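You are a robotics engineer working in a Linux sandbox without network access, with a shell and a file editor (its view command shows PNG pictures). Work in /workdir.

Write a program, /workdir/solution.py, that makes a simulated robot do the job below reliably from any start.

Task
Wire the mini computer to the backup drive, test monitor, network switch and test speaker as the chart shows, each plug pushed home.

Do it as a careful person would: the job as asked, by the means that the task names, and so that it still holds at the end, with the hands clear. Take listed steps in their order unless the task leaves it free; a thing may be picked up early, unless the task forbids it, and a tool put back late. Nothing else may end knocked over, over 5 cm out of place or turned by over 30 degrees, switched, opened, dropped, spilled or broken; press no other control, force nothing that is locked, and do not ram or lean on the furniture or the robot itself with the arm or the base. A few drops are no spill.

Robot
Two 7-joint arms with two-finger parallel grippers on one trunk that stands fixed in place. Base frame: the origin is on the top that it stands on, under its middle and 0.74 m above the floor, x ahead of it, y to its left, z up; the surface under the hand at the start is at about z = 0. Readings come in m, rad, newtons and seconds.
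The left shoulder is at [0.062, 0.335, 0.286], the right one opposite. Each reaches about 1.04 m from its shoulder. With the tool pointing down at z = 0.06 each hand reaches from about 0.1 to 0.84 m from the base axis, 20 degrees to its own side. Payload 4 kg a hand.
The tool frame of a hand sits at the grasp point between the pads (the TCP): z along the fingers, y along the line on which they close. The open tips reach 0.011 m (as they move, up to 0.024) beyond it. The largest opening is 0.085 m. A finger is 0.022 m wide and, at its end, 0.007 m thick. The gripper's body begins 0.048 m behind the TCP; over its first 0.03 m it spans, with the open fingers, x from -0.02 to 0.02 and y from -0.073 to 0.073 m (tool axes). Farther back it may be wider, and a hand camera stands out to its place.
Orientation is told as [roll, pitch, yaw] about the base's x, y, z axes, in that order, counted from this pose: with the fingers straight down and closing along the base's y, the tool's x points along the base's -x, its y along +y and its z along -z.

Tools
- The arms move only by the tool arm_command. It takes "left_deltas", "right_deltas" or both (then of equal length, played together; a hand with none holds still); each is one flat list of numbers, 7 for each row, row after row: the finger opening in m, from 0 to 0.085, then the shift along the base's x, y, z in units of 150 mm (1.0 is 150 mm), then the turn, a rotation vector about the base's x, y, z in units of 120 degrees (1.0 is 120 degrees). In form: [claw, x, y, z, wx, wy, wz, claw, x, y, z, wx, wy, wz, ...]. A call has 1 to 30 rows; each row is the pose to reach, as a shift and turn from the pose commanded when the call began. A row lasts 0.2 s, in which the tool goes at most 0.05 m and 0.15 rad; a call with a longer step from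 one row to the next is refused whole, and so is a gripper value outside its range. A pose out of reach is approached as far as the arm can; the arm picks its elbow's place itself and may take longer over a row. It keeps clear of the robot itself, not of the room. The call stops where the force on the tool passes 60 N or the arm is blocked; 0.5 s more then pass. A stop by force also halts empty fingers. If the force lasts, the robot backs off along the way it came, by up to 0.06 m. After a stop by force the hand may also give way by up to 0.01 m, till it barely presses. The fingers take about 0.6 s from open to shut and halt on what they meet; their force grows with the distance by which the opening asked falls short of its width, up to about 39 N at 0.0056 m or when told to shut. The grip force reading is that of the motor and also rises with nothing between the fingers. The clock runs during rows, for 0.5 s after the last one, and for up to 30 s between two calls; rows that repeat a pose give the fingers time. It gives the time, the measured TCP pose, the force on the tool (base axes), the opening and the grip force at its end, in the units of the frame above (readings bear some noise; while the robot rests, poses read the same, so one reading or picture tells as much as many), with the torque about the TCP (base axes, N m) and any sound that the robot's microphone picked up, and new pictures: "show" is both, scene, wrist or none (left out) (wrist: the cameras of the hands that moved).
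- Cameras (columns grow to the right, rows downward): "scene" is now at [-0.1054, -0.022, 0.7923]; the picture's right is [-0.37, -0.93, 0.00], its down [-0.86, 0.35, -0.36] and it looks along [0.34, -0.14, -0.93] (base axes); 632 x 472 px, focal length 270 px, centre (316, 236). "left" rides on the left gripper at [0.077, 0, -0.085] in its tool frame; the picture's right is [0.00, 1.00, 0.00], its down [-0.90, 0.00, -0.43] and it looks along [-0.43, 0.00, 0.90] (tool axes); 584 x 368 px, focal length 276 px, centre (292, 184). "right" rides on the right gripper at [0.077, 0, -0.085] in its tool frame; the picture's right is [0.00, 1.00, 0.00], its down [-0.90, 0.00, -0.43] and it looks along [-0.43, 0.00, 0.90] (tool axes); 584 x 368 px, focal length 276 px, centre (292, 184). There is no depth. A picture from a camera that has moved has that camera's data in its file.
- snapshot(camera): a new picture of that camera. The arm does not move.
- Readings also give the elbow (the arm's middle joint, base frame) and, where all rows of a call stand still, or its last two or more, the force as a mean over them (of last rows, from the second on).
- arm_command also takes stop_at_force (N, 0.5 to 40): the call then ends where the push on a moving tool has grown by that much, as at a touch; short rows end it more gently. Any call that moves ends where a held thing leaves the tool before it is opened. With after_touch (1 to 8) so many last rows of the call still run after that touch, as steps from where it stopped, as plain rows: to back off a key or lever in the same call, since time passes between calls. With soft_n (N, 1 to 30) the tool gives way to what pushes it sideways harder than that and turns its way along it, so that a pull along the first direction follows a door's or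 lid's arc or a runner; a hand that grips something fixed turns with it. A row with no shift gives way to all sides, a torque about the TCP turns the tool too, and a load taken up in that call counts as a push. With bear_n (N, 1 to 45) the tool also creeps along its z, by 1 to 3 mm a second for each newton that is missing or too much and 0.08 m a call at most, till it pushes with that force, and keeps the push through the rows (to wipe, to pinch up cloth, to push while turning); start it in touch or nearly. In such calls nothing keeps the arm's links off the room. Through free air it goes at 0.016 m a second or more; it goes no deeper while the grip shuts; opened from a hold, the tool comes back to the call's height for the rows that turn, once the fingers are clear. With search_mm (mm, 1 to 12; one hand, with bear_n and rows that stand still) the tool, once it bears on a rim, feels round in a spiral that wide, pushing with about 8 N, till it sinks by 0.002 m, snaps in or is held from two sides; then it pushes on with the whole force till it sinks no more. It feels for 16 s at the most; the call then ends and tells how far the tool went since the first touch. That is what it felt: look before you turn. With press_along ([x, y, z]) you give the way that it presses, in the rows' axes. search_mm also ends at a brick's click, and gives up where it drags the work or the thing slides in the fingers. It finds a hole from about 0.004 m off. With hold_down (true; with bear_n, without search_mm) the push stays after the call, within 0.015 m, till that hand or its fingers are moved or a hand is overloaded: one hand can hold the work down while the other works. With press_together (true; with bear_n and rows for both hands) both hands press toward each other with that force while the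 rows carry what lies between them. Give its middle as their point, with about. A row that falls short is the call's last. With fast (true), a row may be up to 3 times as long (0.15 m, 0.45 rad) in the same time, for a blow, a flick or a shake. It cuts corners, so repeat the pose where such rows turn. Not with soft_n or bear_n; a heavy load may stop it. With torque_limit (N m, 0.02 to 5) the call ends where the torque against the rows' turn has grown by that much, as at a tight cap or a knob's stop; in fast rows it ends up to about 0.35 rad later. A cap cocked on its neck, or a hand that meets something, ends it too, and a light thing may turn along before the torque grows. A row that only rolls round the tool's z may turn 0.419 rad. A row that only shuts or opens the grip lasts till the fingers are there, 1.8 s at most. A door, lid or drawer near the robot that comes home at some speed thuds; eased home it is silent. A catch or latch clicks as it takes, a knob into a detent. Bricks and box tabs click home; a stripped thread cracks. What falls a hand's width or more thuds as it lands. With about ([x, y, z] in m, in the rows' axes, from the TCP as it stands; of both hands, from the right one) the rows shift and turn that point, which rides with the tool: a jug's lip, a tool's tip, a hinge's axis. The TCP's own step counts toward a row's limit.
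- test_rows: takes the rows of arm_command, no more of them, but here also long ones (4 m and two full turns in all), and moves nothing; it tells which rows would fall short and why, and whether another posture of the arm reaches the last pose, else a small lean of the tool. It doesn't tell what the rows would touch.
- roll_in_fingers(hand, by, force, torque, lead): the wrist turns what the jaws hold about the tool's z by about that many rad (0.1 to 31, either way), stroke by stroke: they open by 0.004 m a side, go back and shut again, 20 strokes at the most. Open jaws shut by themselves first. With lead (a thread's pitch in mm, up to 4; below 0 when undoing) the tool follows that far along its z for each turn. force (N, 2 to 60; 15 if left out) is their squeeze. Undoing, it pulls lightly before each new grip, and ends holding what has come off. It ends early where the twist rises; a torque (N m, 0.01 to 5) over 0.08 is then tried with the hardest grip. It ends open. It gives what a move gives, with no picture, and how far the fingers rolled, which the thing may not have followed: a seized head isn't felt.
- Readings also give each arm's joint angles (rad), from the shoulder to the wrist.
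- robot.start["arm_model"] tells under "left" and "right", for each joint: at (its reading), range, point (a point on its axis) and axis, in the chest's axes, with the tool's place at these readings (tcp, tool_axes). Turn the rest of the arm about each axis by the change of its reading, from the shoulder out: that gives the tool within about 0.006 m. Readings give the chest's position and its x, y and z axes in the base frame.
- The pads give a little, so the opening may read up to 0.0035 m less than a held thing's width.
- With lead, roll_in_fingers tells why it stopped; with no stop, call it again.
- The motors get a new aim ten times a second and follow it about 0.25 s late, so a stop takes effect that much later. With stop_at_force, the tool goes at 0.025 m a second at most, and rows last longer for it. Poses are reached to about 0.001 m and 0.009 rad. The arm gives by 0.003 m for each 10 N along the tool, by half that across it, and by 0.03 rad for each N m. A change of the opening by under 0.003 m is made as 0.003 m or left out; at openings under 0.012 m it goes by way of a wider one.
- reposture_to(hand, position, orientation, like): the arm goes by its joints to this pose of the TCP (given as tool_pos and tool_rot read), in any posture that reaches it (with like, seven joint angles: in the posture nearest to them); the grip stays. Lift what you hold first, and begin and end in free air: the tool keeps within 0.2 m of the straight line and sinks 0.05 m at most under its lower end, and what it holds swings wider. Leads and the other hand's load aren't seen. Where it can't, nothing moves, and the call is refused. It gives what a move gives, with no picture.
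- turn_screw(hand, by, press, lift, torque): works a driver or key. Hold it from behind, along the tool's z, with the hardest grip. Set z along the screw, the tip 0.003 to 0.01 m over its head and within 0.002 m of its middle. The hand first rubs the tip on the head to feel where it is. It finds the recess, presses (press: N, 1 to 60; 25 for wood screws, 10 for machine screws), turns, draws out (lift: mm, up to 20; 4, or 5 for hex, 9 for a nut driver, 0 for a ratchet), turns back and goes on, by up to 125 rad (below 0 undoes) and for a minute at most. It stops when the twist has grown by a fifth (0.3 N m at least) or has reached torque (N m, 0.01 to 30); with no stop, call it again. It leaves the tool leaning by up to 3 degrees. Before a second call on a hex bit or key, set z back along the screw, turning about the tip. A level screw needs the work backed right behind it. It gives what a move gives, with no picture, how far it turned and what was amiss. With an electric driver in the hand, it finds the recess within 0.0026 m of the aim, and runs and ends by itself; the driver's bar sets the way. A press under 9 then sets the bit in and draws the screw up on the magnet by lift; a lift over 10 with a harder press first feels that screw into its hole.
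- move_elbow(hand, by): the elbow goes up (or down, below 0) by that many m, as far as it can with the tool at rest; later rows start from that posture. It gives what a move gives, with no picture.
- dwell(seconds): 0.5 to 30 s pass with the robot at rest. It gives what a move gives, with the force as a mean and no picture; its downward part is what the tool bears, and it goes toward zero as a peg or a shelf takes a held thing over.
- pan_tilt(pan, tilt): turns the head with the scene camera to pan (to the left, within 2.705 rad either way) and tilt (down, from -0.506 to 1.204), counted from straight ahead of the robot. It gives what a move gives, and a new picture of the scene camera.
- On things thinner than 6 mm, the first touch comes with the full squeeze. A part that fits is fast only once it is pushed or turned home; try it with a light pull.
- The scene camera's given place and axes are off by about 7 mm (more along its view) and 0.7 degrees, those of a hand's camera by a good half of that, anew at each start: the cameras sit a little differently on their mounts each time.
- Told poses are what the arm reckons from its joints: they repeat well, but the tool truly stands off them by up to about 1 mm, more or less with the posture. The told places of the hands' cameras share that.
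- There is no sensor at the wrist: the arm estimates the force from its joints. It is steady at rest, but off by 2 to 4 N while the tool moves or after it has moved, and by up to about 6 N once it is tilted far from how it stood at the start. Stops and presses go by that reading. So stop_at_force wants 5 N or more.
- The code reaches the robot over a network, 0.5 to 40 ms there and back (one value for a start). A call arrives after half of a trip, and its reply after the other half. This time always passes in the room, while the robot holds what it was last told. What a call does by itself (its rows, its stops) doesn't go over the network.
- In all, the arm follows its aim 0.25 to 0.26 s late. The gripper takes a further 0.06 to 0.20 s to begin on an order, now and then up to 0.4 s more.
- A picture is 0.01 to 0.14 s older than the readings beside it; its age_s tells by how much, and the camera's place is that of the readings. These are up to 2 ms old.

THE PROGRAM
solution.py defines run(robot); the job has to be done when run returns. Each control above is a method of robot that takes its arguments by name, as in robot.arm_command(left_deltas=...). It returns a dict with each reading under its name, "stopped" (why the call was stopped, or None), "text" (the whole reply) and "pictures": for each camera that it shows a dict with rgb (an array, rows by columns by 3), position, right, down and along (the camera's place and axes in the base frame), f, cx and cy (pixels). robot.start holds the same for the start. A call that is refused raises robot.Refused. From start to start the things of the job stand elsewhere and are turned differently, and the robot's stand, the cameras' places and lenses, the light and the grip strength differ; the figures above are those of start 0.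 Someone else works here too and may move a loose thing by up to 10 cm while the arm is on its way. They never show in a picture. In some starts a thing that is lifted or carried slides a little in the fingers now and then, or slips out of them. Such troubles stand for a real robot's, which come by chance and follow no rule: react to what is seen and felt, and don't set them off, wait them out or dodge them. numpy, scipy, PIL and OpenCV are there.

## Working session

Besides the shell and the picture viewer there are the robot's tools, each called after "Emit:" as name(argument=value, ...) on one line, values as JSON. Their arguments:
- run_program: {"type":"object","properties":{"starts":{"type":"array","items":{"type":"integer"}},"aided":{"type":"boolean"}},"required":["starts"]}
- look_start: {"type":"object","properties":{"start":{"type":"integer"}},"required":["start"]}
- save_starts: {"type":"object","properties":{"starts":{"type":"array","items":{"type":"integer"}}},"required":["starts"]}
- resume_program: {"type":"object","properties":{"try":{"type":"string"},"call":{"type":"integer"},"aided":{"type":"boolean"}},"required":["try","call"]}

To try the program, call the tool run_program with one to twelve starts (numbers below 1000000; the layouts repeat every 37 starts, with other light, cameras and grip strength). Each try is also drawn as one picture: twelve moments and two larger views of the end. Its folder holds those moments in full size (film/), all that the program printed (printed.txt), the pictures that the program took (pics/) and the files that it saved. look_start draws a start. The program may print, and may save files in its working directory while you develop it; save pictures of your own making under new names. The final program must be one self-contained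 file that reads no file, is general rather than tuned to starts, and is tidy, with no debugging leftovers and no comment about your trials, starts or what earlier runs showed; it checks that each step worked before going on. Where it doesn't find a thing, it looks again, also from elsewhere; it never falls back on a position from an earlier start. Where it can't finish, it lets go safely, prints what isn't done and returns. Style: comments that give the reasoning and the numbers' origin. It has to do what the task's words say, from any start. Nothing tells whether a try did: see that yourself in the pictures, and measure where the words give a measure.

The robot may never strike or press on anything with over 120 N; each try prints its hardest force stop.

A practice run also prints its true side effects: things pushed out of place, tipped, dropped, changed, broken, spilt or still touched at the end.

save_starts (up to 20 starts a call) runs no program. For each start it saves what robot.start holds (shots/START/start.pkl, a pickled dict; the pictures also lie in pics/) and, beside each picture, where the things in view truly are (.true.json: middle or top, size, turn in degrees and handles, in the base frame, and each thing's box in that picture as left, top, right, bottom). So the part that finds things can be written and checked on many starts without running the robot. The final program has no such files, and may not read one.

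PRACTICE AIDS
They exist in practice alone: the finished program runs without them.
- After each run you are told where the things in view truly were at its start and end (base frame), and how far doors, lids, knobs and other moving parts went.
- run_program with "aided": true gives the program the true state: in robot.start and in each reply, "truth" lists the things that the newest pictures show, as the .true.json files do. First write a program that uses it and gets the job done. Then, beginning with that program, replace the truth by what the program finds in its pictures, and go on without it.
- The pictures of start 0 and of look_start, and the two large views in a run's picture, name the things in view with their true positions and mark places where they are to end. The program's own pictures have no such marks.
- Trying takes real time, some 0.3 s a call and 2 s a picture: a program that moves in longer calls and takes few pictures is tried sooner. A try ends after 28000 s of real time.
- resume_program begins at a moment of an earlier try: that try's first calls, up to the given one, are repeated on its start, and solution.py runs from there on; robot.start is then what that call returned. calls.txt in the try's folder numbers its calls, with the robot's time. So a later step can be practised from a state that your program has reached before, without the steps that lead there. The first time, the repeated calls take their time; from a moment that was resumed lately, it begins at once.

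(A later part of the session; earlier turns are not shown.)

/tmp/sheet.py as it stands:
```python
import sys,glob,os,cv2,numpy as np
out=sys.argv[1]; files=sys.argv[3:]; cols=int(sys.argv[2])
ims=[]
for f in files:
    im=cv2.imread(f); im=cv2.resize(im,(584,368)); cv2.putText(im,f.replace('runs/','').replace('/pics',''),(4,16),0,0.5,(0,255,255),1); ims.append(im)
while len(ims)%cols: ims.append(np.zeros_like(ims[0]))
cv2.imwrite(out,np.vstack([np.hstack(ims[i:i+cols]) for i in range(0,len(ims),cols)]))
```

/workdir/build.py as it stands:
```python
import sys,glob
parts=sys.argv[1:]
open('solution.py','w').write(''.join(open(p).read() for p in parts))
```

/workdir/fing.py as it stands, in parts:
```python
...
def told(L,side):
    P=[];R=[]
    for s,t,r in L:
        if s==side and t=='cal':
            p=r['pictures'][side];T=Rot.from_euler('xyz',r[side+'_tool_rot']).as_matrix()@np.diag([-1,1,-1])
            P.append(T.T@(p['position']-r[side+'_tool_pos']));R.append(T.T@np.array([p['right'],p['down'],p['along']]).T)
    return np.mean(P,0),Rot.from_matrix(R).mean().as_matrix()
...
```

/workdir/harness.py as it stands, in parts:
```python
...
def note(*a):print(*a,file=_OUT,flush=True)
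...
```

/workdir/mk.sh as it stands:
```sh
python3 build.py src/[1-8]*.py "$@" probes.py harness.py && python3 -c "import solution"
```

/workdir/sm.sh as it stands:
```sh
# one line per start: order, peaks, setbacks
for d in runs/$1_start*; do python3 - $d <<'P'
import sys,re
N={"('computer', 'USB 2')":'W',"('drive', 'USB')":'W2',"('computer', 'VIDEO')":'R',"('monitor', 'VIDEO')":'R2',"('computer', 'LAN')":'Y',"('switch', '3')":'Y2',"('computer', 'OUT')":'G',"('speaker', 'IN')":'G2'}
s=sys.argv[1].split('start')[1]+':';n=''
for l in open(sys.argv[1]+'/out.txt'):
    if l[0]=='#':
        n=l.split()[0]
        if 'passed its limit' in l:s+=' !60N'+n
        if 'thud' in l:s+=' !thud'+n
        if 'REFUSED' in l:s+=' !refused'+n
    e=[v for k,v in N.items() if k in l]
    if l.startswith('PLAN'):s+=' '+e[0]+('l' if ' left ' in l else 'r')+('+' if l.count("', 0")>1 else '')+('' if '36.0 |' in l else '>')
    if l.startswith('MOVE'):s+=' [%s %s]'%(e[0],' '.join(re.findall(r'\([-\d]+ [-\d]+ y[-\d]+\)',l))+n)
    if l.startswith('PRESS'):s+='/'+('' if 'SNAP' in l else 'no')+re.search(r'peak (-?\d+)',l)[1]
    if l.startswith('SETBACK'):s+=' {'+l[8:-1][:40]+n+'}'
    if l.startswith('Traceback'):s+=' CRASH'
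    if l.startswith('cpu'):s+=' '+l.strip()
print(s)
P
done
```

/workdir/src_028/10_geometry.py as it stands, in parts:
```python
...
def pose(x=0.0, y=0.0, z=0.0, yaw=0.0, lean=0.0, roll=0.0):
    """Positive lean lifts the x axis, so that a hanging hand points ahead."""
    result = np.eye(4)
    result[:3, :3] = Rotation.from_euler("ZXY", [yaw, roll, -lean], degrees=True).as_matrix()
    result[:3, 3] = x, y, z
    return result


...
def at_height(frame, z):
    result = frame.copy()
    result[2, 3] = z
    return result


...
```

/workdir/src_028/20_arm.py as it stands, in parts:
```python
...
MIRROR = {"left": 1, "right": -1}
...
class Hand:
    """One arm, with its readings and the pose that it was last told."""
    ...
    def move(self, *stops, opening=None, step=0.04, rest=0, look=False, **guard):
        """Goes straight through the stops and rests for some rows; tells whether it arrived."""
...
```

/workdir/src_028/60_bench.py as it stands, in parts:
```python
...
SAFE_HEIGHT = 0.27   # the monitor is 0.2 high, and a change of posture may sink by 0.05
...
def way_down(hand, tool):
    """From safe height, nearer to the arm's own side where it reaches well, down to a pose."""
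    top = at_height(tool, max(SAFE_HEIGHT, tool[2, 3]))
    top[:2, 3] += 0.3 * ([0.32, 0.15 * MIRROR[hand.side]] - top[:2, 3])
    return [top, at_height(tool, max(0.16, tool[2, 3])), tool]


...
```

View /tmp/a.png

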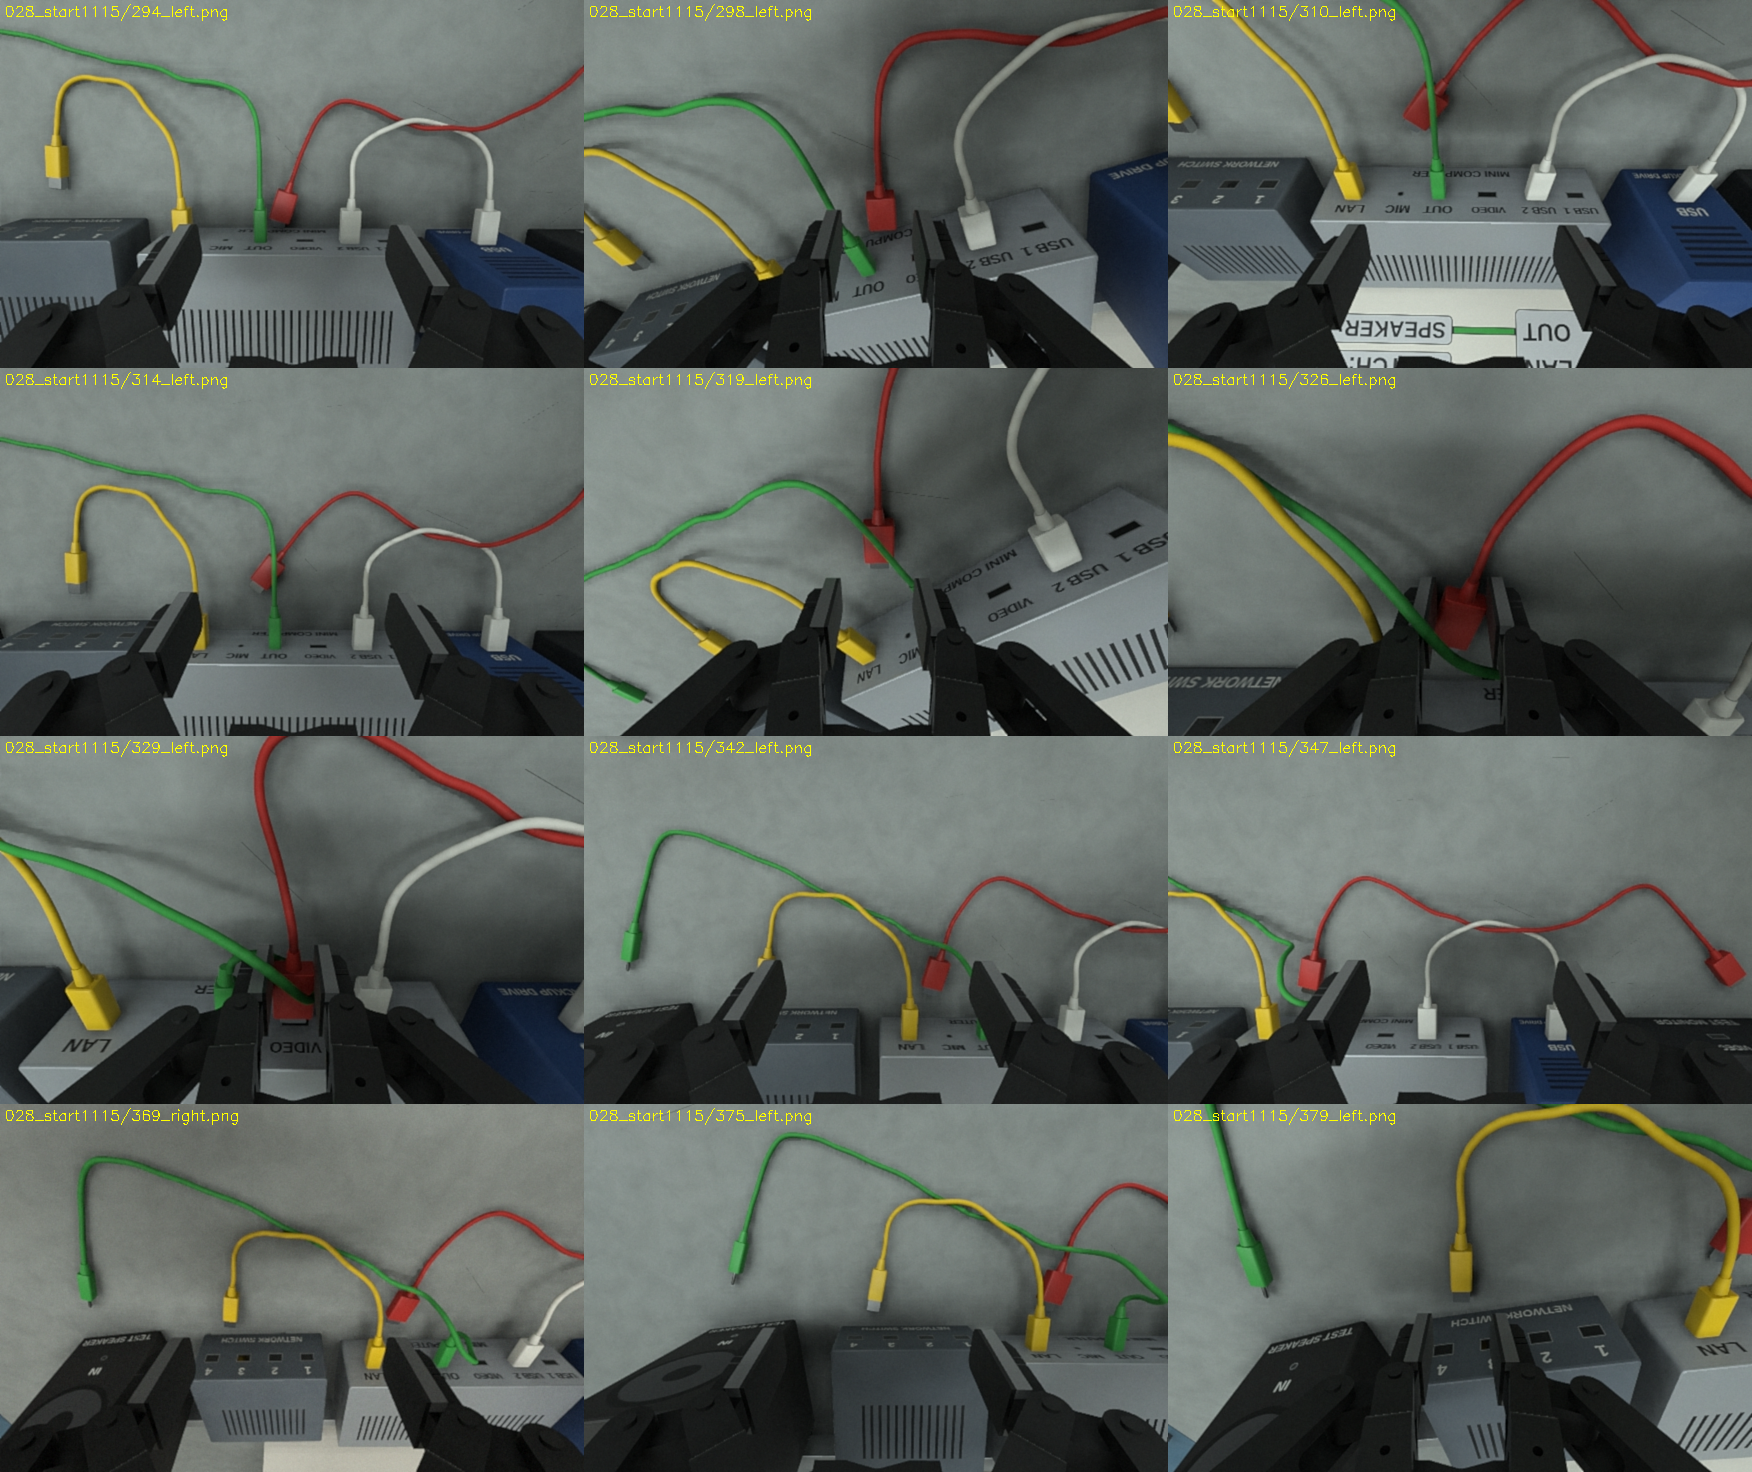

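View /tmp/b.png

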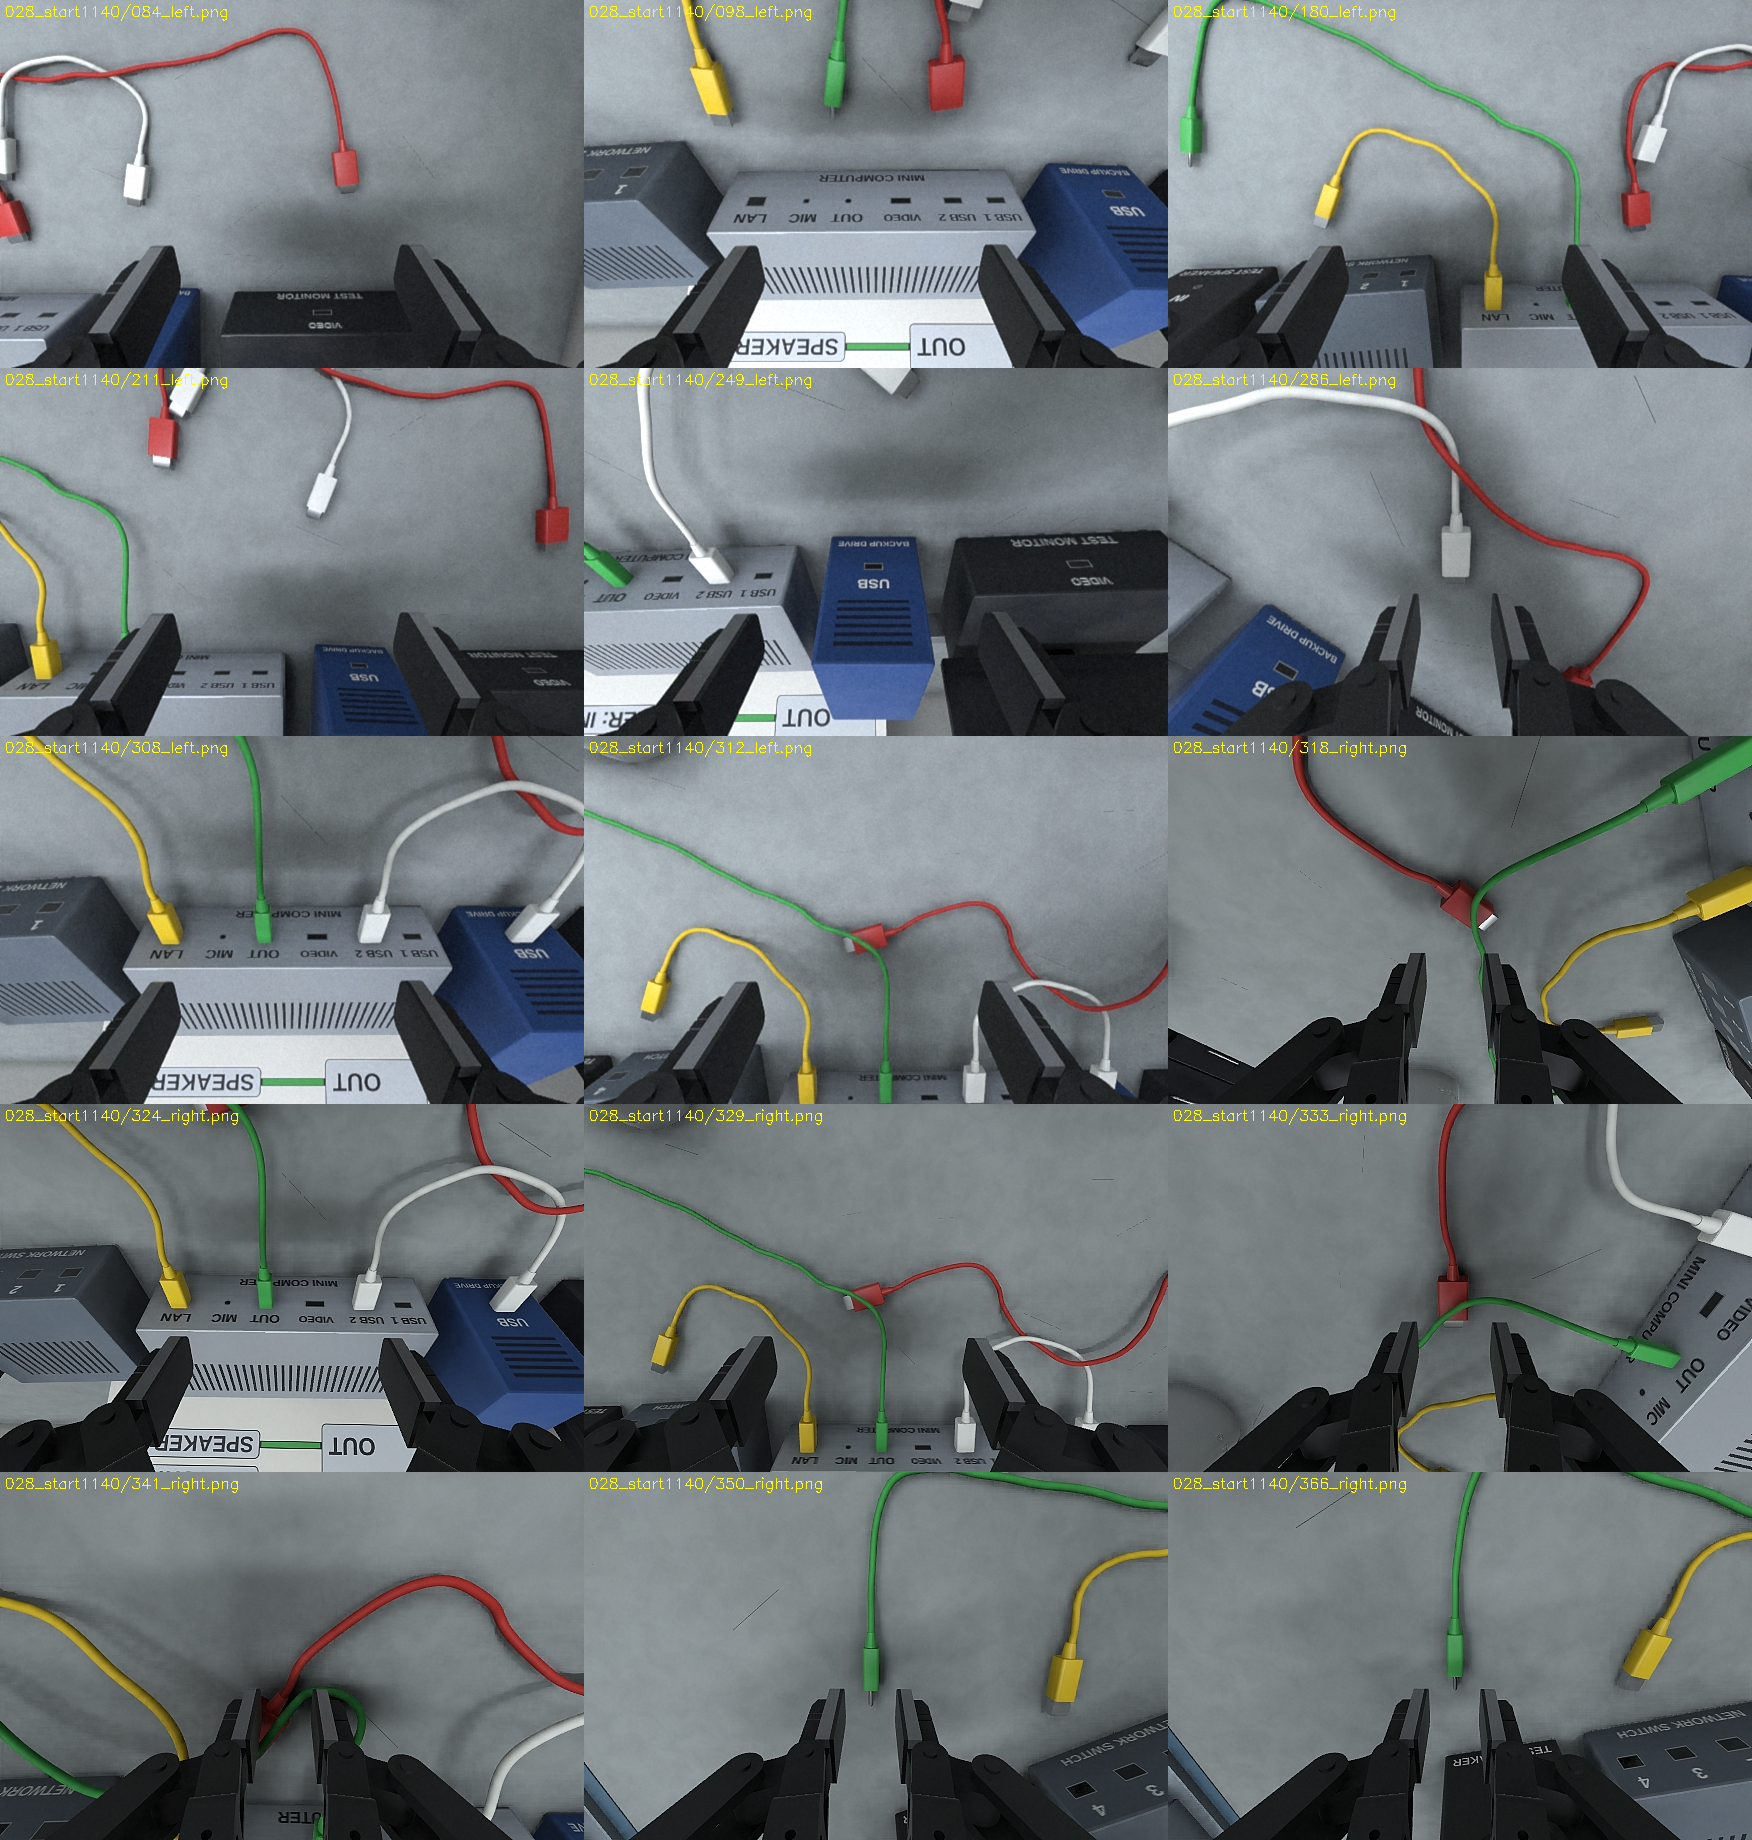

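```bash
cd /workdir && for r in 017 020 022 023 024; do echo "== $r"; sh sm.sh $r | cut -c1-420; done
```

```text
== 017
14: [R (325 30 y1) (250 116 y0)#71] Wl/20 Gl+/15 W2l+ {the left arm was stopped on its way#202} W2l+ {the left arm was stopped on its way#224} W2l+ {the left arm was stopped on its way#246} [W2 (277 134 y42) (375 122 y30)#258] {the left arm was stopped on its way#264} [W2 (277 134 y42) (350 242 y60)#276] Rl/no50 Rl/no24 Rl/no22 R2r/24 Yr/16 [W2 (349 186 y23) (350 222 y60)#468] Y2l+/15 G2l+/18 W2l+ {the plug has slid 
3: [R (340 58 y2) (225 39 y0)#71] Wl/21 W2l/15 Yl/18 Gl/13 Rl/21 R2r/20 Y2l+/19 G2l/12 cpu 71
4: Yl+/18 Gl/39 [R (357 -20 y-0) (250 -86 y0)#175] Wl/19 W2l/16 Rl/no27/no24/no27/no26/no49 Rl/48 R2l/19 Y2l+/16 G2r+/23 cpu 71
5: [R (366 49 y4) (350 21 y0)#75] Wl/22 W2l/20 Rl/21 R2r/20 Yr/12 Y2l/19 Gl/17 G2l/15 cpu 73
== 020
10: Wl/21 W2l/37 Rl/17 R2r/18 Yr/15 Y2l/16 Gl/14 G2r> G2l/21 cpu 69
12: Wl/19 W2l/15 Yl/17 Gl+/18 Rl/25 R2r/20 Y2l/16 G2r+/18 cpu 62
13: Wl/13 W2l/18 Rl/16 R2l/18 Yl/16 Y2l/18 Gl/23 G2l+/20 cpu 59
14: Yl+/19 [R (325 30 y1) (199 -44 y0)#122] Wl/22 [G (280 42 y31) (324 -24 y60)#188] W2l/16 Rl {the plug has tipped in the fingers#291} Rl {the plug has tipped in the fingers#319} Rl+/no42 {the plug went in askew#376} R2r/24 Y2l/14 [R (248 -100 y-63) (249 16 y0)#497] Gr/33 G2l+/15 Rl+ {the plug has tipped in the fingers#655} Rl+ {the plug has tipped in the fingers#685} Rl+/no35 {the plug went in askew#736} Rl+ {the p
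15: Yl/16 Gl/21 [R (304 -37 y24) (299 -79 y0)#161] Wl/17 W2l/18 Rl/11 R2r+/20 Y2l/15 {not found: speaker#439} {not found: speaker#505} {not found: speaker#571} {not found: speaker#721} {not found: speaker#787} {not found: speaker#853} {not found: speaker#941} {not found: speaker#1025} {not found: speaker#1091} {not found: speaker#1179} {not found: speaker#1245} {not found: speaker#1351} cpu 242
16: Wl/15 W2l/19 Rl/18 R2l/17 Yl/18 Y2l/17 Gl/16 G2l+/10 cpu 57
17: Wl/18 W2l/24 Rl/26 R2r/23 Yl/18 Y2l/20 Gl/14 G2r+/no24/no24/no25/no29/21 cpu 59
19: Yl/28 [G (260 51 y7) (224 2 y0)#116] Wl/22 W2r/18 [G (215 72 y30) (223 2 y0)#229] Rr/20 R2l/22 Y2l/15 Gl/20 [G2 #437] {no arm can take the plug there#437} [G2 #445] {no arm can take the plug there#445} [G2 #453] {no arm can take the plug there#453} [G2 #483] {no arm can take the plug there#483} [G2 #491] {no arm can take the plug there#491} [G2 #499] {no arm can take the plug there#499} [G2 #529] {no arm can take
4: Yl/14 Gl/17 [R (357 -20 y-0) (198 -66 y0)#159] Wl/19 W2l/20 Rl/19 R2l/21 Y2l/16 G2r+/21 cpu 62
9: Yl/17 Gl/15 [R (282 -118 y-2) (300 -138 y0)#166] Wl/17 W2l/25 Rl/22 R2l/17 Y2r/21 G2r+/20 cpu 67
== 022
14: Yl+ {the plug has slid in the fingers#93} Yl/21 [R (324 30 y1) (199 -44 y0)#146] Wl/20 [G (284 40 y28) (348 -24 y30)#211] W2l/16 Rl/15 R2r/25 Y2l/14 Gl/14 G2l+/18 cpu 77
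15: Yl/17 Gl/21 [R (304 -37 y24) (299 -79 y0)#160] Wl/21 W2l/18 Rl/14 R2r+/19 Y2l/15 [G2 (252 -474 y-13) (275 -478 y0)#393] G2r> G2r+ {the right arm was stopped on its way#423} G2r+/23 cpu 76
19: Yl/28 [G (260 51 y7) (223 2 y0)#116] Wl/24 W2l/18 [G (210 75 y33) (199 42 y0)#228] Rl/19 R2r/21 Y2l/15 Gl/24 [G2 (379 -307 y27) (197 -251 y85)#434] G2l> G2r> G2l/14 cpu 96
== 023
37: {the chart cannot be read#57} {the chart cannot be read#87} cpu 90
38: Wr/25 W2r/23 Yr/18 [G (250 7 y14) (275 -61 y0)#222] Rr/16 R2r/29 Y2l/14 Gl/18 G2l/23 cpu 58
40: Yl/16 Gl/11 [R (341 57 y2) (349 19 y0)#148] Wl/28 W2r/27 Rr/21 R2r/17 Y2l/15 G2l/18 cpu 54
42: Yl/14 Gl/12 [R (366 48 y3) (350 21 y0)#147] Wl/20 W2l/17 [R (389 -4 y-13) (329 -9 y-21)#245] Rl> Rl+ {the left arm was stopped on its way#274} Rl+ {the left arm was stopped on its way#288} R2r/27 Y2l/17 [R (355 -48 y-39) (325 21 y0)#386] {the right arm was stopped on its way#393} [R (356 -49 y-41) (268 -27 y-44)#397] G2l/20 Rl+ {the fingers did not shut on the plug alo#512} Rl+/24 cpu 93
44: Wl/20 W2l/26 Rl/23 R2r/14 Yr/15 Y2l/12 Gl/16 G2l/13 cpu 58
45: Wl/16 W2l/17 Rl/25 R2r/24 Yr/14 Y2l/15 Gl/21 G2l+/18 cpu 53
48: Wl/25 W2l/22 Rl/23 R2r/21 Yl/15 Y2r+/13 Gl/17 G2r+/20 cpu 59
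55: Wr/22 W2r/17 Rr/12 R2r/18 Yr/15 Y2l/17 Gl/21 G2l+/19 cpu 56
== 024
37: Yr/16 [R (325 -9 y7) (350 -31 y0)#111] Wr/20 W2r/13 Rr/22 R2r/15 Y2l/18 Gl/15 G2r+/19 cpu 65
41: Yl/24 Gl/17 [R (360 -21 y-0) (352 -87 y0)#164] Wl/15 W2l/16 Rl/19 R2r/22 Y2l/14 G2r+/16 cpu 63
42: Yl/15 Gl/13 [R (366 48 y4) (350 21 y0)#147] Wl/19 W2l/21 [R (389 -4 y-14) (329 -10 y-21)#245] Rl> Rl+ {the left arm was stopped on its way#274} Rl+ {the left arm was stopped on its way#288} R2r/24 Y2l/19 [R (356 -48 y-39) (325 21 y0)#384] {the right arm was stopped on its way#391} [R (356 -49 y-40) (268 -27 y-43)#395] G2l/22 Rl+ {the left arm was stopped on its way#504} Rl+/22 Gl/no51 cpu 104
47: Wl/16 W2r/39 Rr/17 R2r/17 Yr/18 Y2l/17 Gl/17 G2r> G2l/24 cpu 67
49: Wl/14 W2l/18 Yl/15 Gl+/15 Rl/16 R2r/22 Y2l/15 G2r+/19 cpu 60
51: Yr+/15 [R (326 30 y1) (200 75 y0)#124] Wr/21 Gr+/20 W2l/22 Rl/19 R2r/20 Y2l/14 G2l+/20 cpu 63
53: Wl/16 W2l/16 Rl/15 R2r/18 Yr/20 Y2l/18 Gl/17 G2l+/18 cpu 54
54: Wl/25 W2l/17 Rl/17 R2r/21 Yl/14 Y2l/17 Gl/8 G2r+/17 cpu 58
```

```bash
cd /workdir && cat t20.py; cat off.py; cat dev.py; cat t12.py; ls shots | tr '\n' ' '
```

```text
from t12 import *
def one(k):
    b=layout(k);s=f'{k:2d}';t0=time.process_time();shifts=collections.Counter();c=b.devices['computer']
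    N=dict(zip(ENDS,'W W2 R R2 Y Y2 G G2'.split()))
    for col,e in (('red',ENDS[3]),('green',ENDS[7])):
        if len(b.loose[col])==1:b.loose[col].append(b.loose[col][0]@pose(0,.313 if col=='red' else -.336))
    rel=lambda p:'(%.0f %.0f y%.0f)'%(p[0,3]*1000,(p[1,3]-c[1,3])*1000,heading(p))
    while w:=[e for e in ENDS if e not in b.home]:
        e=b.next_end(w);ob=[o for o in b.in_way(e) if shifts[o]<3]
        if ob:
            o=ob[0];shifts[o]+=1;p=b.where(o);b.known.clear();cost,leg=b.shift(o,p)
            s+=' [%s for %s %s>%s %.1f]'%(N[o],N[e],rel(p),rel(leg.target),cost)
            b.loose[o.colour]=[f for f in b.loose[o.colour] if f is not p]+[leg.target];continue
        p=b.where(e);s+=' '+N[e]
        if len(sys.argv)>1:
            try:
                legs=b.plan(e,p);s+=':'+legs[0].grip.hand.side[0]+str(len(legs))+('' if on_socket(legs[-1].target) else '!')
            except Setback:s+=':NONE'
        b.seated.add(e);b.home.add(e);b.loose[e.colour]=[pose(min(.6*(.399-p[0,3]),.36-f[0,3])*(LEADS[e.colour].depth<.12))@f for f in b.loose[e.colour] if f is not p]
    return s+' %.0fs'%(time.process_time()-t0)
if __name__=='__main__':
    import multiprocessing as mp
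    for s in mp.Pool(4).map(one,range(20)):print(s)
import glob,os
for f in sorted(glob.glob('/workdir/src/[1-8]*.py')):exec(compile(open(f).read(),f,'exec'))
from dev import *
np.set_printoptions(precision=3,suppress=True,linewidth=200)
class FH(Hand):
    def __init__(s,rep,side=None,mount=None):
        rep=dec(rep);s.side=side or list(rep['pictures'])[0];s._read(rep);s.mount=mount
def ps(T):
    e=Rotation.from_matrix(T[:3,:3]).as_euler('ZXY',degrees=True)
    return '(%.1f %.1f %.1f | y%.1f l%.1f r%.1f)'%(*(T[:3,3]*1000),e[0],-e[2],e[1])
def views(run):
    "list of (n,tag,View,reply) with calibrated mounts"
    L=[(n,r,FH(r)) for n,name,kw,r in load(run)[1:] if r['pictures']];M={}
    for side in('left','right'):
        V=[View(h) for n,r,h in L if h.side==side and (r.get('tag') in('cal','plugs','chart') if run<'008' else r.get('tag')=='cal')]
        M[side]=fit_mount(V) if V else None
        if V and M[side] is None:print('no mount',run,side)
    for n,r,h in L:h.mount=M[h.side]
    return [(n,r.get('tag'),View(h),r) for n,r,h in L]
def old(run):
    L=pickle.load(open(f'runs/{run}/log.pkl','rb'))
    M=pickle.load(open('m0.pkl','rb'))
    return [(i,t,View(FH(r,s,M[s])),r) for i,(s,t,r) in enumerate(L)]
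def tdev(rep,name):
    for t in rep['truth']:
        if name in t['name'] and 'yaw' in t and 'plug' not in t['name']:return pose(*t['centre'][:2],yaw=t['yaw']+90)@pose(-.06)
def tplugs(rep,col):
    return [pose(*t['centre'][:2],t['centre'][2],yaw=t['yaw']+90)@pose(.015-LEADS[col].tip/2) for t in rep['truth'] if t['name']==col+' plug']
SURV=['007_start%d'%k for k in (1,4,9,11,14,15,17,19)]
import pickle,cv2,numpy as np,glob
def load(run):
    L=pickle.load(open(f'runs/{run}/log.pkl','rb'))
    return L
def rgb(p):return cv2.imdecode(p['rgb'],cv2.IMREAD_COLOR) if p['rgb'].ndim<3 else p['rgb']
def dec(r):
    r=dict(r);r['pictures']={c:dict(p,rgb=rgb(p)) for c,p in r['pictures'].items()};return r
def sheet(ims,n,fn='v/a.png',scale=1):
    h=max(i.shape[0] for i in ims);w=max(i.shape[1] for i in ims)
    ims=[i if i.ndim==3 else np.dstack([i]*3) for i in ims]
    ims=[np.pad(np.clip(i,0,255).astype(np.uint8),((0,h-i.shape[0]+2),(0,w-i.shape[1]+2),(0,0))) for i in ims]
    ims+=[ims[0]*0]*(-len(ims)%n)
    im=np.vstack([np.hstack(ims[i:i+n]) for i in range(0,len(ims),n)])
    if scale!=1:im=cv2.resize(im,None,fx=scale,fy=scale,interpolation=cv2.INTER_AREA if scale<1 else cv2.INTER_CUBIC)
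    cv2.imwrite(fn,im[...,::-1])
from off import *
import json,time,sys
ENDS=[End(*e) for e in (('computer','USB 2'),('drive','USB'),('computer','VIDEO'),('monitor','VIDEO'),('computer','LAN'),('switch','3'),('computer','OUT'),('speaker','IN'))]
def layout(k):
    class R:start=pickle.load(open(f'shots/{k}/start.pkl','rb'))
    T={}
    for f in glob.glob(f'shots/{k}/pics/*.true.json'):
        for t in json.load(open(f))['things']:
            if 'yaw' in t:T[t['name'],tuple(t['centre'])]=t
    rep={'truth':list(T.values())};b=Planner(R)
    D={d:tdev(rep,d) for d in DEVICES if tdev(rep,d) is not None}
    N={'monitor':.335,'speaker':-.355,'switch':-.212,'drive':.182,'computer':0}
    x=max(f[0,3] for f in D.values());y0=np.median([f[1,3]-N[d] for d,f in D.items()])
    for d,y in N.items():D.setdefault(d,pose(x,y0+y))
    b.devices={d:pose(x,f[1,3],yaw=heading(f)*.3) for d,f in D.items()};b.ends=ENDS
    b.loose={c:tplugs(rep,c) for c in LEADS}
    return b
if __name__=='__main__':
  for k in map(int,sys.argv[1:]) if sys.argv[1:] else range(20):
    b=layout(k);s=f'{k:2d}';t0=time.time()
    for e in ENDS:
        if len(b.loose[e.colour])<b.missing(e.colour):s+=' | --';continue
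        p=b.plug_for(e)
        try:
            legs=b.plan(e,p)
            s+=' | %s'%legs[0].grip.hand.side[0]+'>'.join('%d/%.0f%s'%(l.grip.lean,l.grip.back*1000,'D' if l.detour else '') for l in legs)
            r=Rotation.from_matrix(legs[-1].target[:3,:3]).as_euler('ZXY',degrees=True)[1]
            if abs(r)>1:s+='R%.0f'%r
            if len(legs)>1 or not on_socket(legs[0].target):s+='@'+ps(inv(pose(*p[:3,3]))@legs[0].target).replace(' l-0.0 r0.0','').replace('.0','')
        except Setback as x:s+=' | NONE(%.0f %.0f y%.0f)'%(*(p[:2,3]*1000),heading(p))
        b.seated.add(e);b.home.add(e);b.loose[e.colour]=[f for f in b.loose[e.colour] if f is not p]
    print(s,' %.0fs'%(time.time()-t0),flush=True)
0 1 10 11 12 13 14 15 16 17 18 19 2 3 4 5 6 7 8 9 
```

```bash
cd /workdir
cat > exp_hook.py <<'E'

def run(robot):
    h=Hand(robot,'right');h.told_opening=h.opening;F0=h.force.copy()
    for aside in (pose(), pose(-0.03, 0.06 * MIRROR[h.side]), pose(-0.03, -0.06 * MIRROR[h.side])):
        if h.told[2, 3] < SAFE_HEIGHT - 0.02:
            top,mid,_=way_down(h,h.told)
            ok=h.move(aside@mid,look=True,stop_at_force=10) and h.move(aside@top,look=True)
            note('RISE',ok,(h.force-F0).round(1))
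    robot.snapshot(camera='scene')
E
sh mk.sh exp_hook.py
```

```text
(no output)
```

Emit:
resume_program(try="028_start1115", call=623)

```text
start 1115: the program ran to its end; ended at 1285 s after 4 calls; force stops 0; side effects: ts computer tipped; ts computer was pushed out of place; ts audio lead is still touched; picture: runs/030_start1115/film.png
truly, at the start (base frame, m): white usb lead middle [0.235, 0.15, 0.004]; white plug middle [0.272, 0.066, 0.006], turned -116.0 degrees; white plug middle [0.327, 0.175, 0.006], turned -114.0 degrees; red video lead middle [0.238, 0.198, 0.004]; red plug middle [0.354, 0.048, 0.006], turned -87.0 degrees; red plug middle [0.336, 0.36, 0.006], turned -86.0 degrees; yellow network lead middle [0.249, -0.121, 0.004]; yellow plug middle [0.331, -0.054, 0.007], turned -95.0 degrees; yellow plug middle [0.319, -0.193, 0.007], turned -95.0 degrees; green audio lead middle [0.182, -0.234, 0.003]; green plug middle [0.26, -0.048, 0.006], turned -79.0 degrees; green plug middle [0.324, -0.378, 0.006], turned -79.0 degrees; backup drive middle [0.458, 0.181, 0.055], turned -90.0 degrees; test speaker middle [0.449, -0.354, 0.075], turned -83.0 degrees; network switch middle [0.45, -0.204, 0.031], turned -89.0 degrees; mini computer middle [0.458, -0.001, 0.032], turned -90.0 degrees
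truly, at the end (base frame, m): white usb lead middle [0.326, 0.105, 0.109]; white plug middle [0.319, 0.027, 0.131], turned -86.0 degrees; white plug middle [0.386, 0.173, 0.037], turned -85.0 degrees; red video lead middle [0.317, 0.157, 0.099]; red plug middle [0.322, -0.013, 0.131], turned -86.0 degrees; red plug middle [0.388, 0.335, 0.036], turned -90.0 degrees; yellow network lead middle [0.321, -0.181, 0.111]; yellow plug middle [0.329, -0.123, 0.129], turned -86.0 degrees; yellow plug middle [0.39, -0.224, 0.036], turned -89.0 degrees; green audio lead middle [0.31, -0.202, 0.17]; green plug middle [0.339, -0.059, 0.184], turned -69.0 degrees; green plug middle [0.391, -0.345, 0.036], turned -91.0 degrees; mini computer middle [0.319, -0.036, 0.06], turned -86.0 degrees; network switch middle [0.458, -0.206, 0.031], turned -89.0 degrees; test speaker middle [0.459, -0.346, 0.075], turned -90.0 degrees; backup drive middle [0.457, 0.179, 0.055], turned -86.0 degrees
```

```bash
cd /workdir && cat runs/030_start1115/out.txt; ls runs/030_start1115/pics; cat runs/029_start1115/out.txt; python3 /tmp/sheet.py /tmp/a.png 3 runs/030_start1115/pics/*right.png runs/029_start1115/pics/*right.png
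```

```text
#1 arm r t1279 (367.7 18.2 100.0 | y-0.1 l3.8 r0.4) F [-1.2 -2.9 -8. ] o29.6 q [ 0.6  0.6 -0.4  1.8  0.4  0.8  1.9] ey-0.19 PIC stopped in row 2 (right hand): the force on the tool changed by as much as was asked; the commanded pose now lies on the row's line, as far along as the tool got
RISE False [-0.5 -0.3 -7.8]
#2 arm r t1284 (340.5 -38.8 160.2 | y0.2 l4.2 r0.9) F [ 4.4  2.1 -9.8] o29.6 q [ 0.5  0.4 -0.4  1.9  0.3  0.8  2. ] ey-0.26 PIC
#3 arm r t1285 (325.7 -91.5 274.0 | y0.0 l4.4 r0.4) F [ 1.6 -2.2  1.5] o29.6 q [ 0.3  0.1 -0.5  1.8  0.1  1.1  2.3] ey-0.32 PIC heard: pop
RISE True [2.3 0.4 1.7]
#4 snapshot taken
cpu 0
681_right.json
681_right.png
682_right.json
682_right.png
683_right.json
683_right.png
684_scene.json
684_scene.png
#1 arm r t1278 (373.2 20.7 74.7 | y0.1 l4.7 r0.1) F [ 1.3 -2.3 -1.9] o29.6 q [ 0.7  0.7 -0.3  1.8  0.4  0.7  1.9] ey-0.17 
Z 0.02 True [ 2.   0.3 -1.7]
#2 arm r t1280 (371.3 20.0 84.8 | y-0.1 l4.4 r0.3) F [ 0.1 -3.  -1.7] o29.6 q [ 0.6  0.7 -0.3  1.8  0.4  0.7  1.9] ey-0.18 PIC stopped in row 2 (right hand): the force on the tool changed by as much as was asked; the commanded pose now lies on the row's line, as far along as the tool got
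Z 0.04 False [ 0.8 -0.4 -1.5]
#3 arm r t1280 (371.2 19.9 84.6 | y0.0 l4.4 r0.2) F [-0.1 -3.2 -1.5] o29.6 q [ 0.7  0.7 -0.3  1.8  0.4  0.7  1.9] ey-0.18 PIC
#4 snapshot taken
REST [ 0.6 -0.6 -1.3]
#5 arm r t1282 (371.3 20.3 66.1 | y0.1 l4.5 r0.1) F [-0.9 -0.5  1.3] o29.6 q [ 0.7  0.7 -0.3  1.8  0.4  0.7  1.9] ey-0.17 
DOWN [-0.2  2.1  1.5]
#6 arm r t1283 (370.2 21.5 64.3 | y0.0 l4.5 r0.4) F [ 1.   0.3 -2.6] o84.8 q [ 0.7  0.7 -0.3  1.8  0.4  0.7  1.9] ey-0.17 PIC
OPEN [ 1.7  2.9 -2.4]
#7 arm r t1285 (366.5 21.7 84.9 | y-0.3 l4.0 r1.2) F [ 0.8 -0.4 -2.4] o84.4 q [ 0.6  0.6 -0.4  1.8  0.4  0.7  1.9] ey-0.18 PIC stopped in row 1 (right hand): the force on the tool changed by as much as was asked; the commanded pose now lies on the row's line, as far along as the tool got
UP False [ 1.5  2.2 -2.2]
cpu 0
```

View /tmp/a.png

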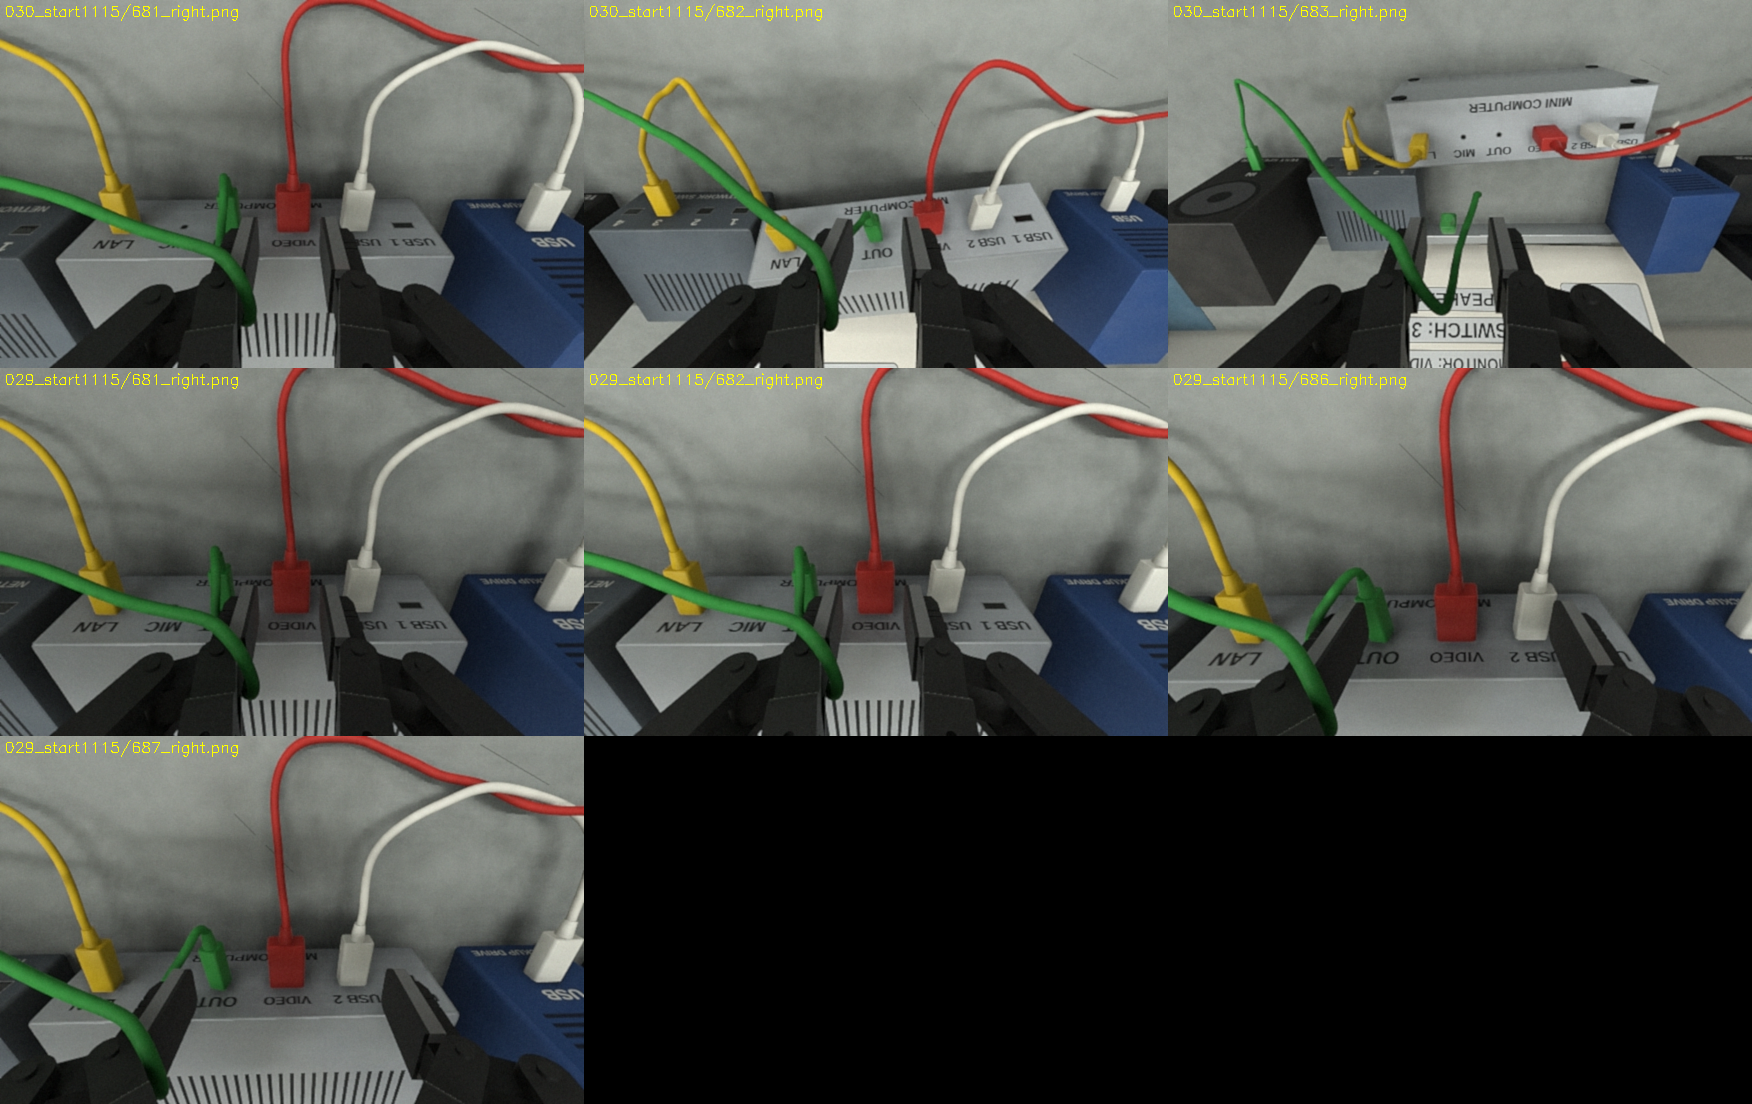

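```bash
cd /workdir && cat > exp_hook.py <<'E'

def run(robot):
    h=Hand(robot,'right');h.told_opening=h.opening;F0=h.force.copy()
    low=pose(z=0.022)@h.told
    h.move(low)
    for aside in (pose(), pose(-0.04, -0.04),pose(-0.07,-0.08),pose(-0.07,0.03)):
        ok=h.move(aside@low,look=True,stop_at_force=8);note('SIDE',ok,(h.force-F0).round(1))
        here=h.told
        ok=h.move(at_height(here,0.16),look=True,stop_at_force=8)
        note('RISE',ok,(h.force-F0).round(1))
        if ok:break
        h.move(here)
    robot.snapshot(camera='scene')
E
sh mk.sh exp_hook.py
```

```text
(no output)
```

Emit:
resume_program(try="028_start1115", call=623)

```text
start 1115: the program ran to its end; ended at 1292 s after 10 calls; force stops 0; side effects: none; picture: runs/031_start1115/film.png
truly, at the start (base frame, m): white usb lead middle [0.235, 0.15, 0.004]; white plug middle [0.272, 0.066, 0.006], turned -116.0 degrees; white plug middle [0.327, 0.175, 0.006], turned -114.0 degrees; red video lead middle [0.238, 0.198, 0.004]; red plug middle [0.354, 0.048, 0.006], turned -87.0 degrees; red plug middle [0.336, 0.36, 0.006], turned -86.0 degrees; yellow network lead middle [0.249, -0.121, 0.004]; yellow plug middle [0.331, -0.054, 0.007], turned -95.0 degrees; yellow plug middle [0.319, -0.193, 0.007], turned -95.0 degrees; green audio lead middle [0.182, -0.234, 0.003]; green plug middle [0.26, -0.048, 0.006], turned -79.0 degrees; green plug middle [0.324, -0.378, 0.006], turned -79.0 degrees; backup drive middle [0.458, 0.181, 0.055], turned -90.0 degrees; test speaker middle [0.449, -0.354, 0.075], turned -83.0 degrees; network switch middle [0.45, -0.204, 0.031], turned -89.0 degrees; mini computer middle [0.458, -0.001, 0.032], turned -90.0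 degrees
truly, at the end (base frame, m): white usb lead middle [0.317, 0.123, 0.028]; white plug middle [0.388, 0.061, 0.036], turned -92.0 degrees; white plug middle [0.388, 0.182, 0.036], turned -90.0 degrees; red video lead middle [0.299, 0.17, 0.023]; red plug middle [0.388, 0.021, 0.036], turned -90.0 degrees; red plug middle [0.388, 0.335, 0.036], turned -90.0 degrees; yellow network lead middle [0.314, -0.154, 0.027]; yellow plug middle [0.39, -0.089, 0.036], turned -92.0 degrees; yellow plug middle [0.39, -0.221, 0.036], turned -90.0 degrees; green audio lead middle [0.3, -0.172, 0.032]; green plug middle [0.39, -0.019, 0.036], turned -89.0 degrees; green plug middle [0.391, -0.346, 0.036], turned -90.0 degrees; mini computer middle [0.459, -0.001, 0.032], turned -90.0 degrees; network switch middle [0.459, -0.205, 0.031], turned -90.0 degrees; backup drive middle [0.459, 0.182, 0.055], turned -90.0 degrees; test speaker middle [0.459, -0.346, 0.075], turned -90.0 degrees
```

```bash
cd /workdir && cut -c1-150 runs/031_start1115/out.txt; python3 /tmp/sheet.py /tmp/a.png 3 runs/031_start1115/pics/*right.png
```

```text
#1 arm r t1277 (372.3 20.7 76.1 | y0.2 l4.7 r0.0) F [-0.3 -0.1 -1.9] o29.6 q [ 0.7  0.7 -0.3  1.8  0.4  0.7  1.9] ey-0.17 
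#2 arm r t1278 (372.5 20.8 76.1 | y0.1 l4.6 r0.0) F [-0.4 -0.4 -1.7] o29.6 q [ 0.7  0.7 -0.3  1.8  0.4  0.7  1.9] ey-0.17 PIC
SIDE True [ 0.3  2.2 -1.5]
#3 arm r t1280 (369.8 19.0 92.9 | y0.0 l4.2 r0.2) F [ 0.3 -3.5 -2.6] o29.6 q [ 0.6  0.6 -0.4  1.8  0.4  0.7  1.9] ey-0.19 PIC stopped in row 2 (right 
RISE False [ 1.  -0.9 -2.4]
#4 arm r t1280 (374.8 21.6 77.5 | y0.3 l5.0 r0.0) F [ 2.  -1.4  1.6] o29.6 q [ 0.7  0.7 -0.3  1.8  0.4  0.7  1.9] ey-0.17 
#5 arm r t1283 (334.7 -17.7 78.2 | y0.4 l5.2 r0.1) F [ 3.7  1.  -0.9] o29.6 q [ 0.7  0.6 -0.3  2.   0.4  0.6  1.8] ey-0.19 PIC
SIDE True [ 4.4  3.6 -0.7]
#6 arm r t1284 (334.4 -18.0 91.4 | y0.5 l5.0 r0.2) F [ 2.2  3.2 -3.2] o29.6 q [ 0.6  0.6 -0.4  2.   0.4  0.6  1.9] ey-0.20 PIC stopped in row 1 (right
RISE False [ 2.9  5.8 -3. ]
#7 arm r t1285 (333.7 -19.2 78.0 | y0.1 l5.0 r-0.2) F [ 3.8 -0.9  1.6] o29.6 q [ 0.7  0.6 -0.3  2.   0.5  0.6  1.8] ey-0.19 
#8 arm r t1288 (303.9 -59.2 77.8 | y-0.0 l5.0 r-0.3) F [ 1.9 -1.4  2.2] o29.6 q [ 0.7  0.5 -0.3  2.1  0.5  0.5  1.8] ey-0.21 PIC
SIDE True [2.6 1.2 2.4]
#9 arm r t1292 (303.9 -59.1 161.0 | y-0.0 l5.0 r-0.2) F [ 1.2 -2.1  0.8] o29.6 q [ 0.5  0.3 -0.5  2.   0.3  0.8  2. ] ey-0.27 PIC
RISE True [1.9 0.5 1. ]
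#10 snapshot taken
cpu 0
```

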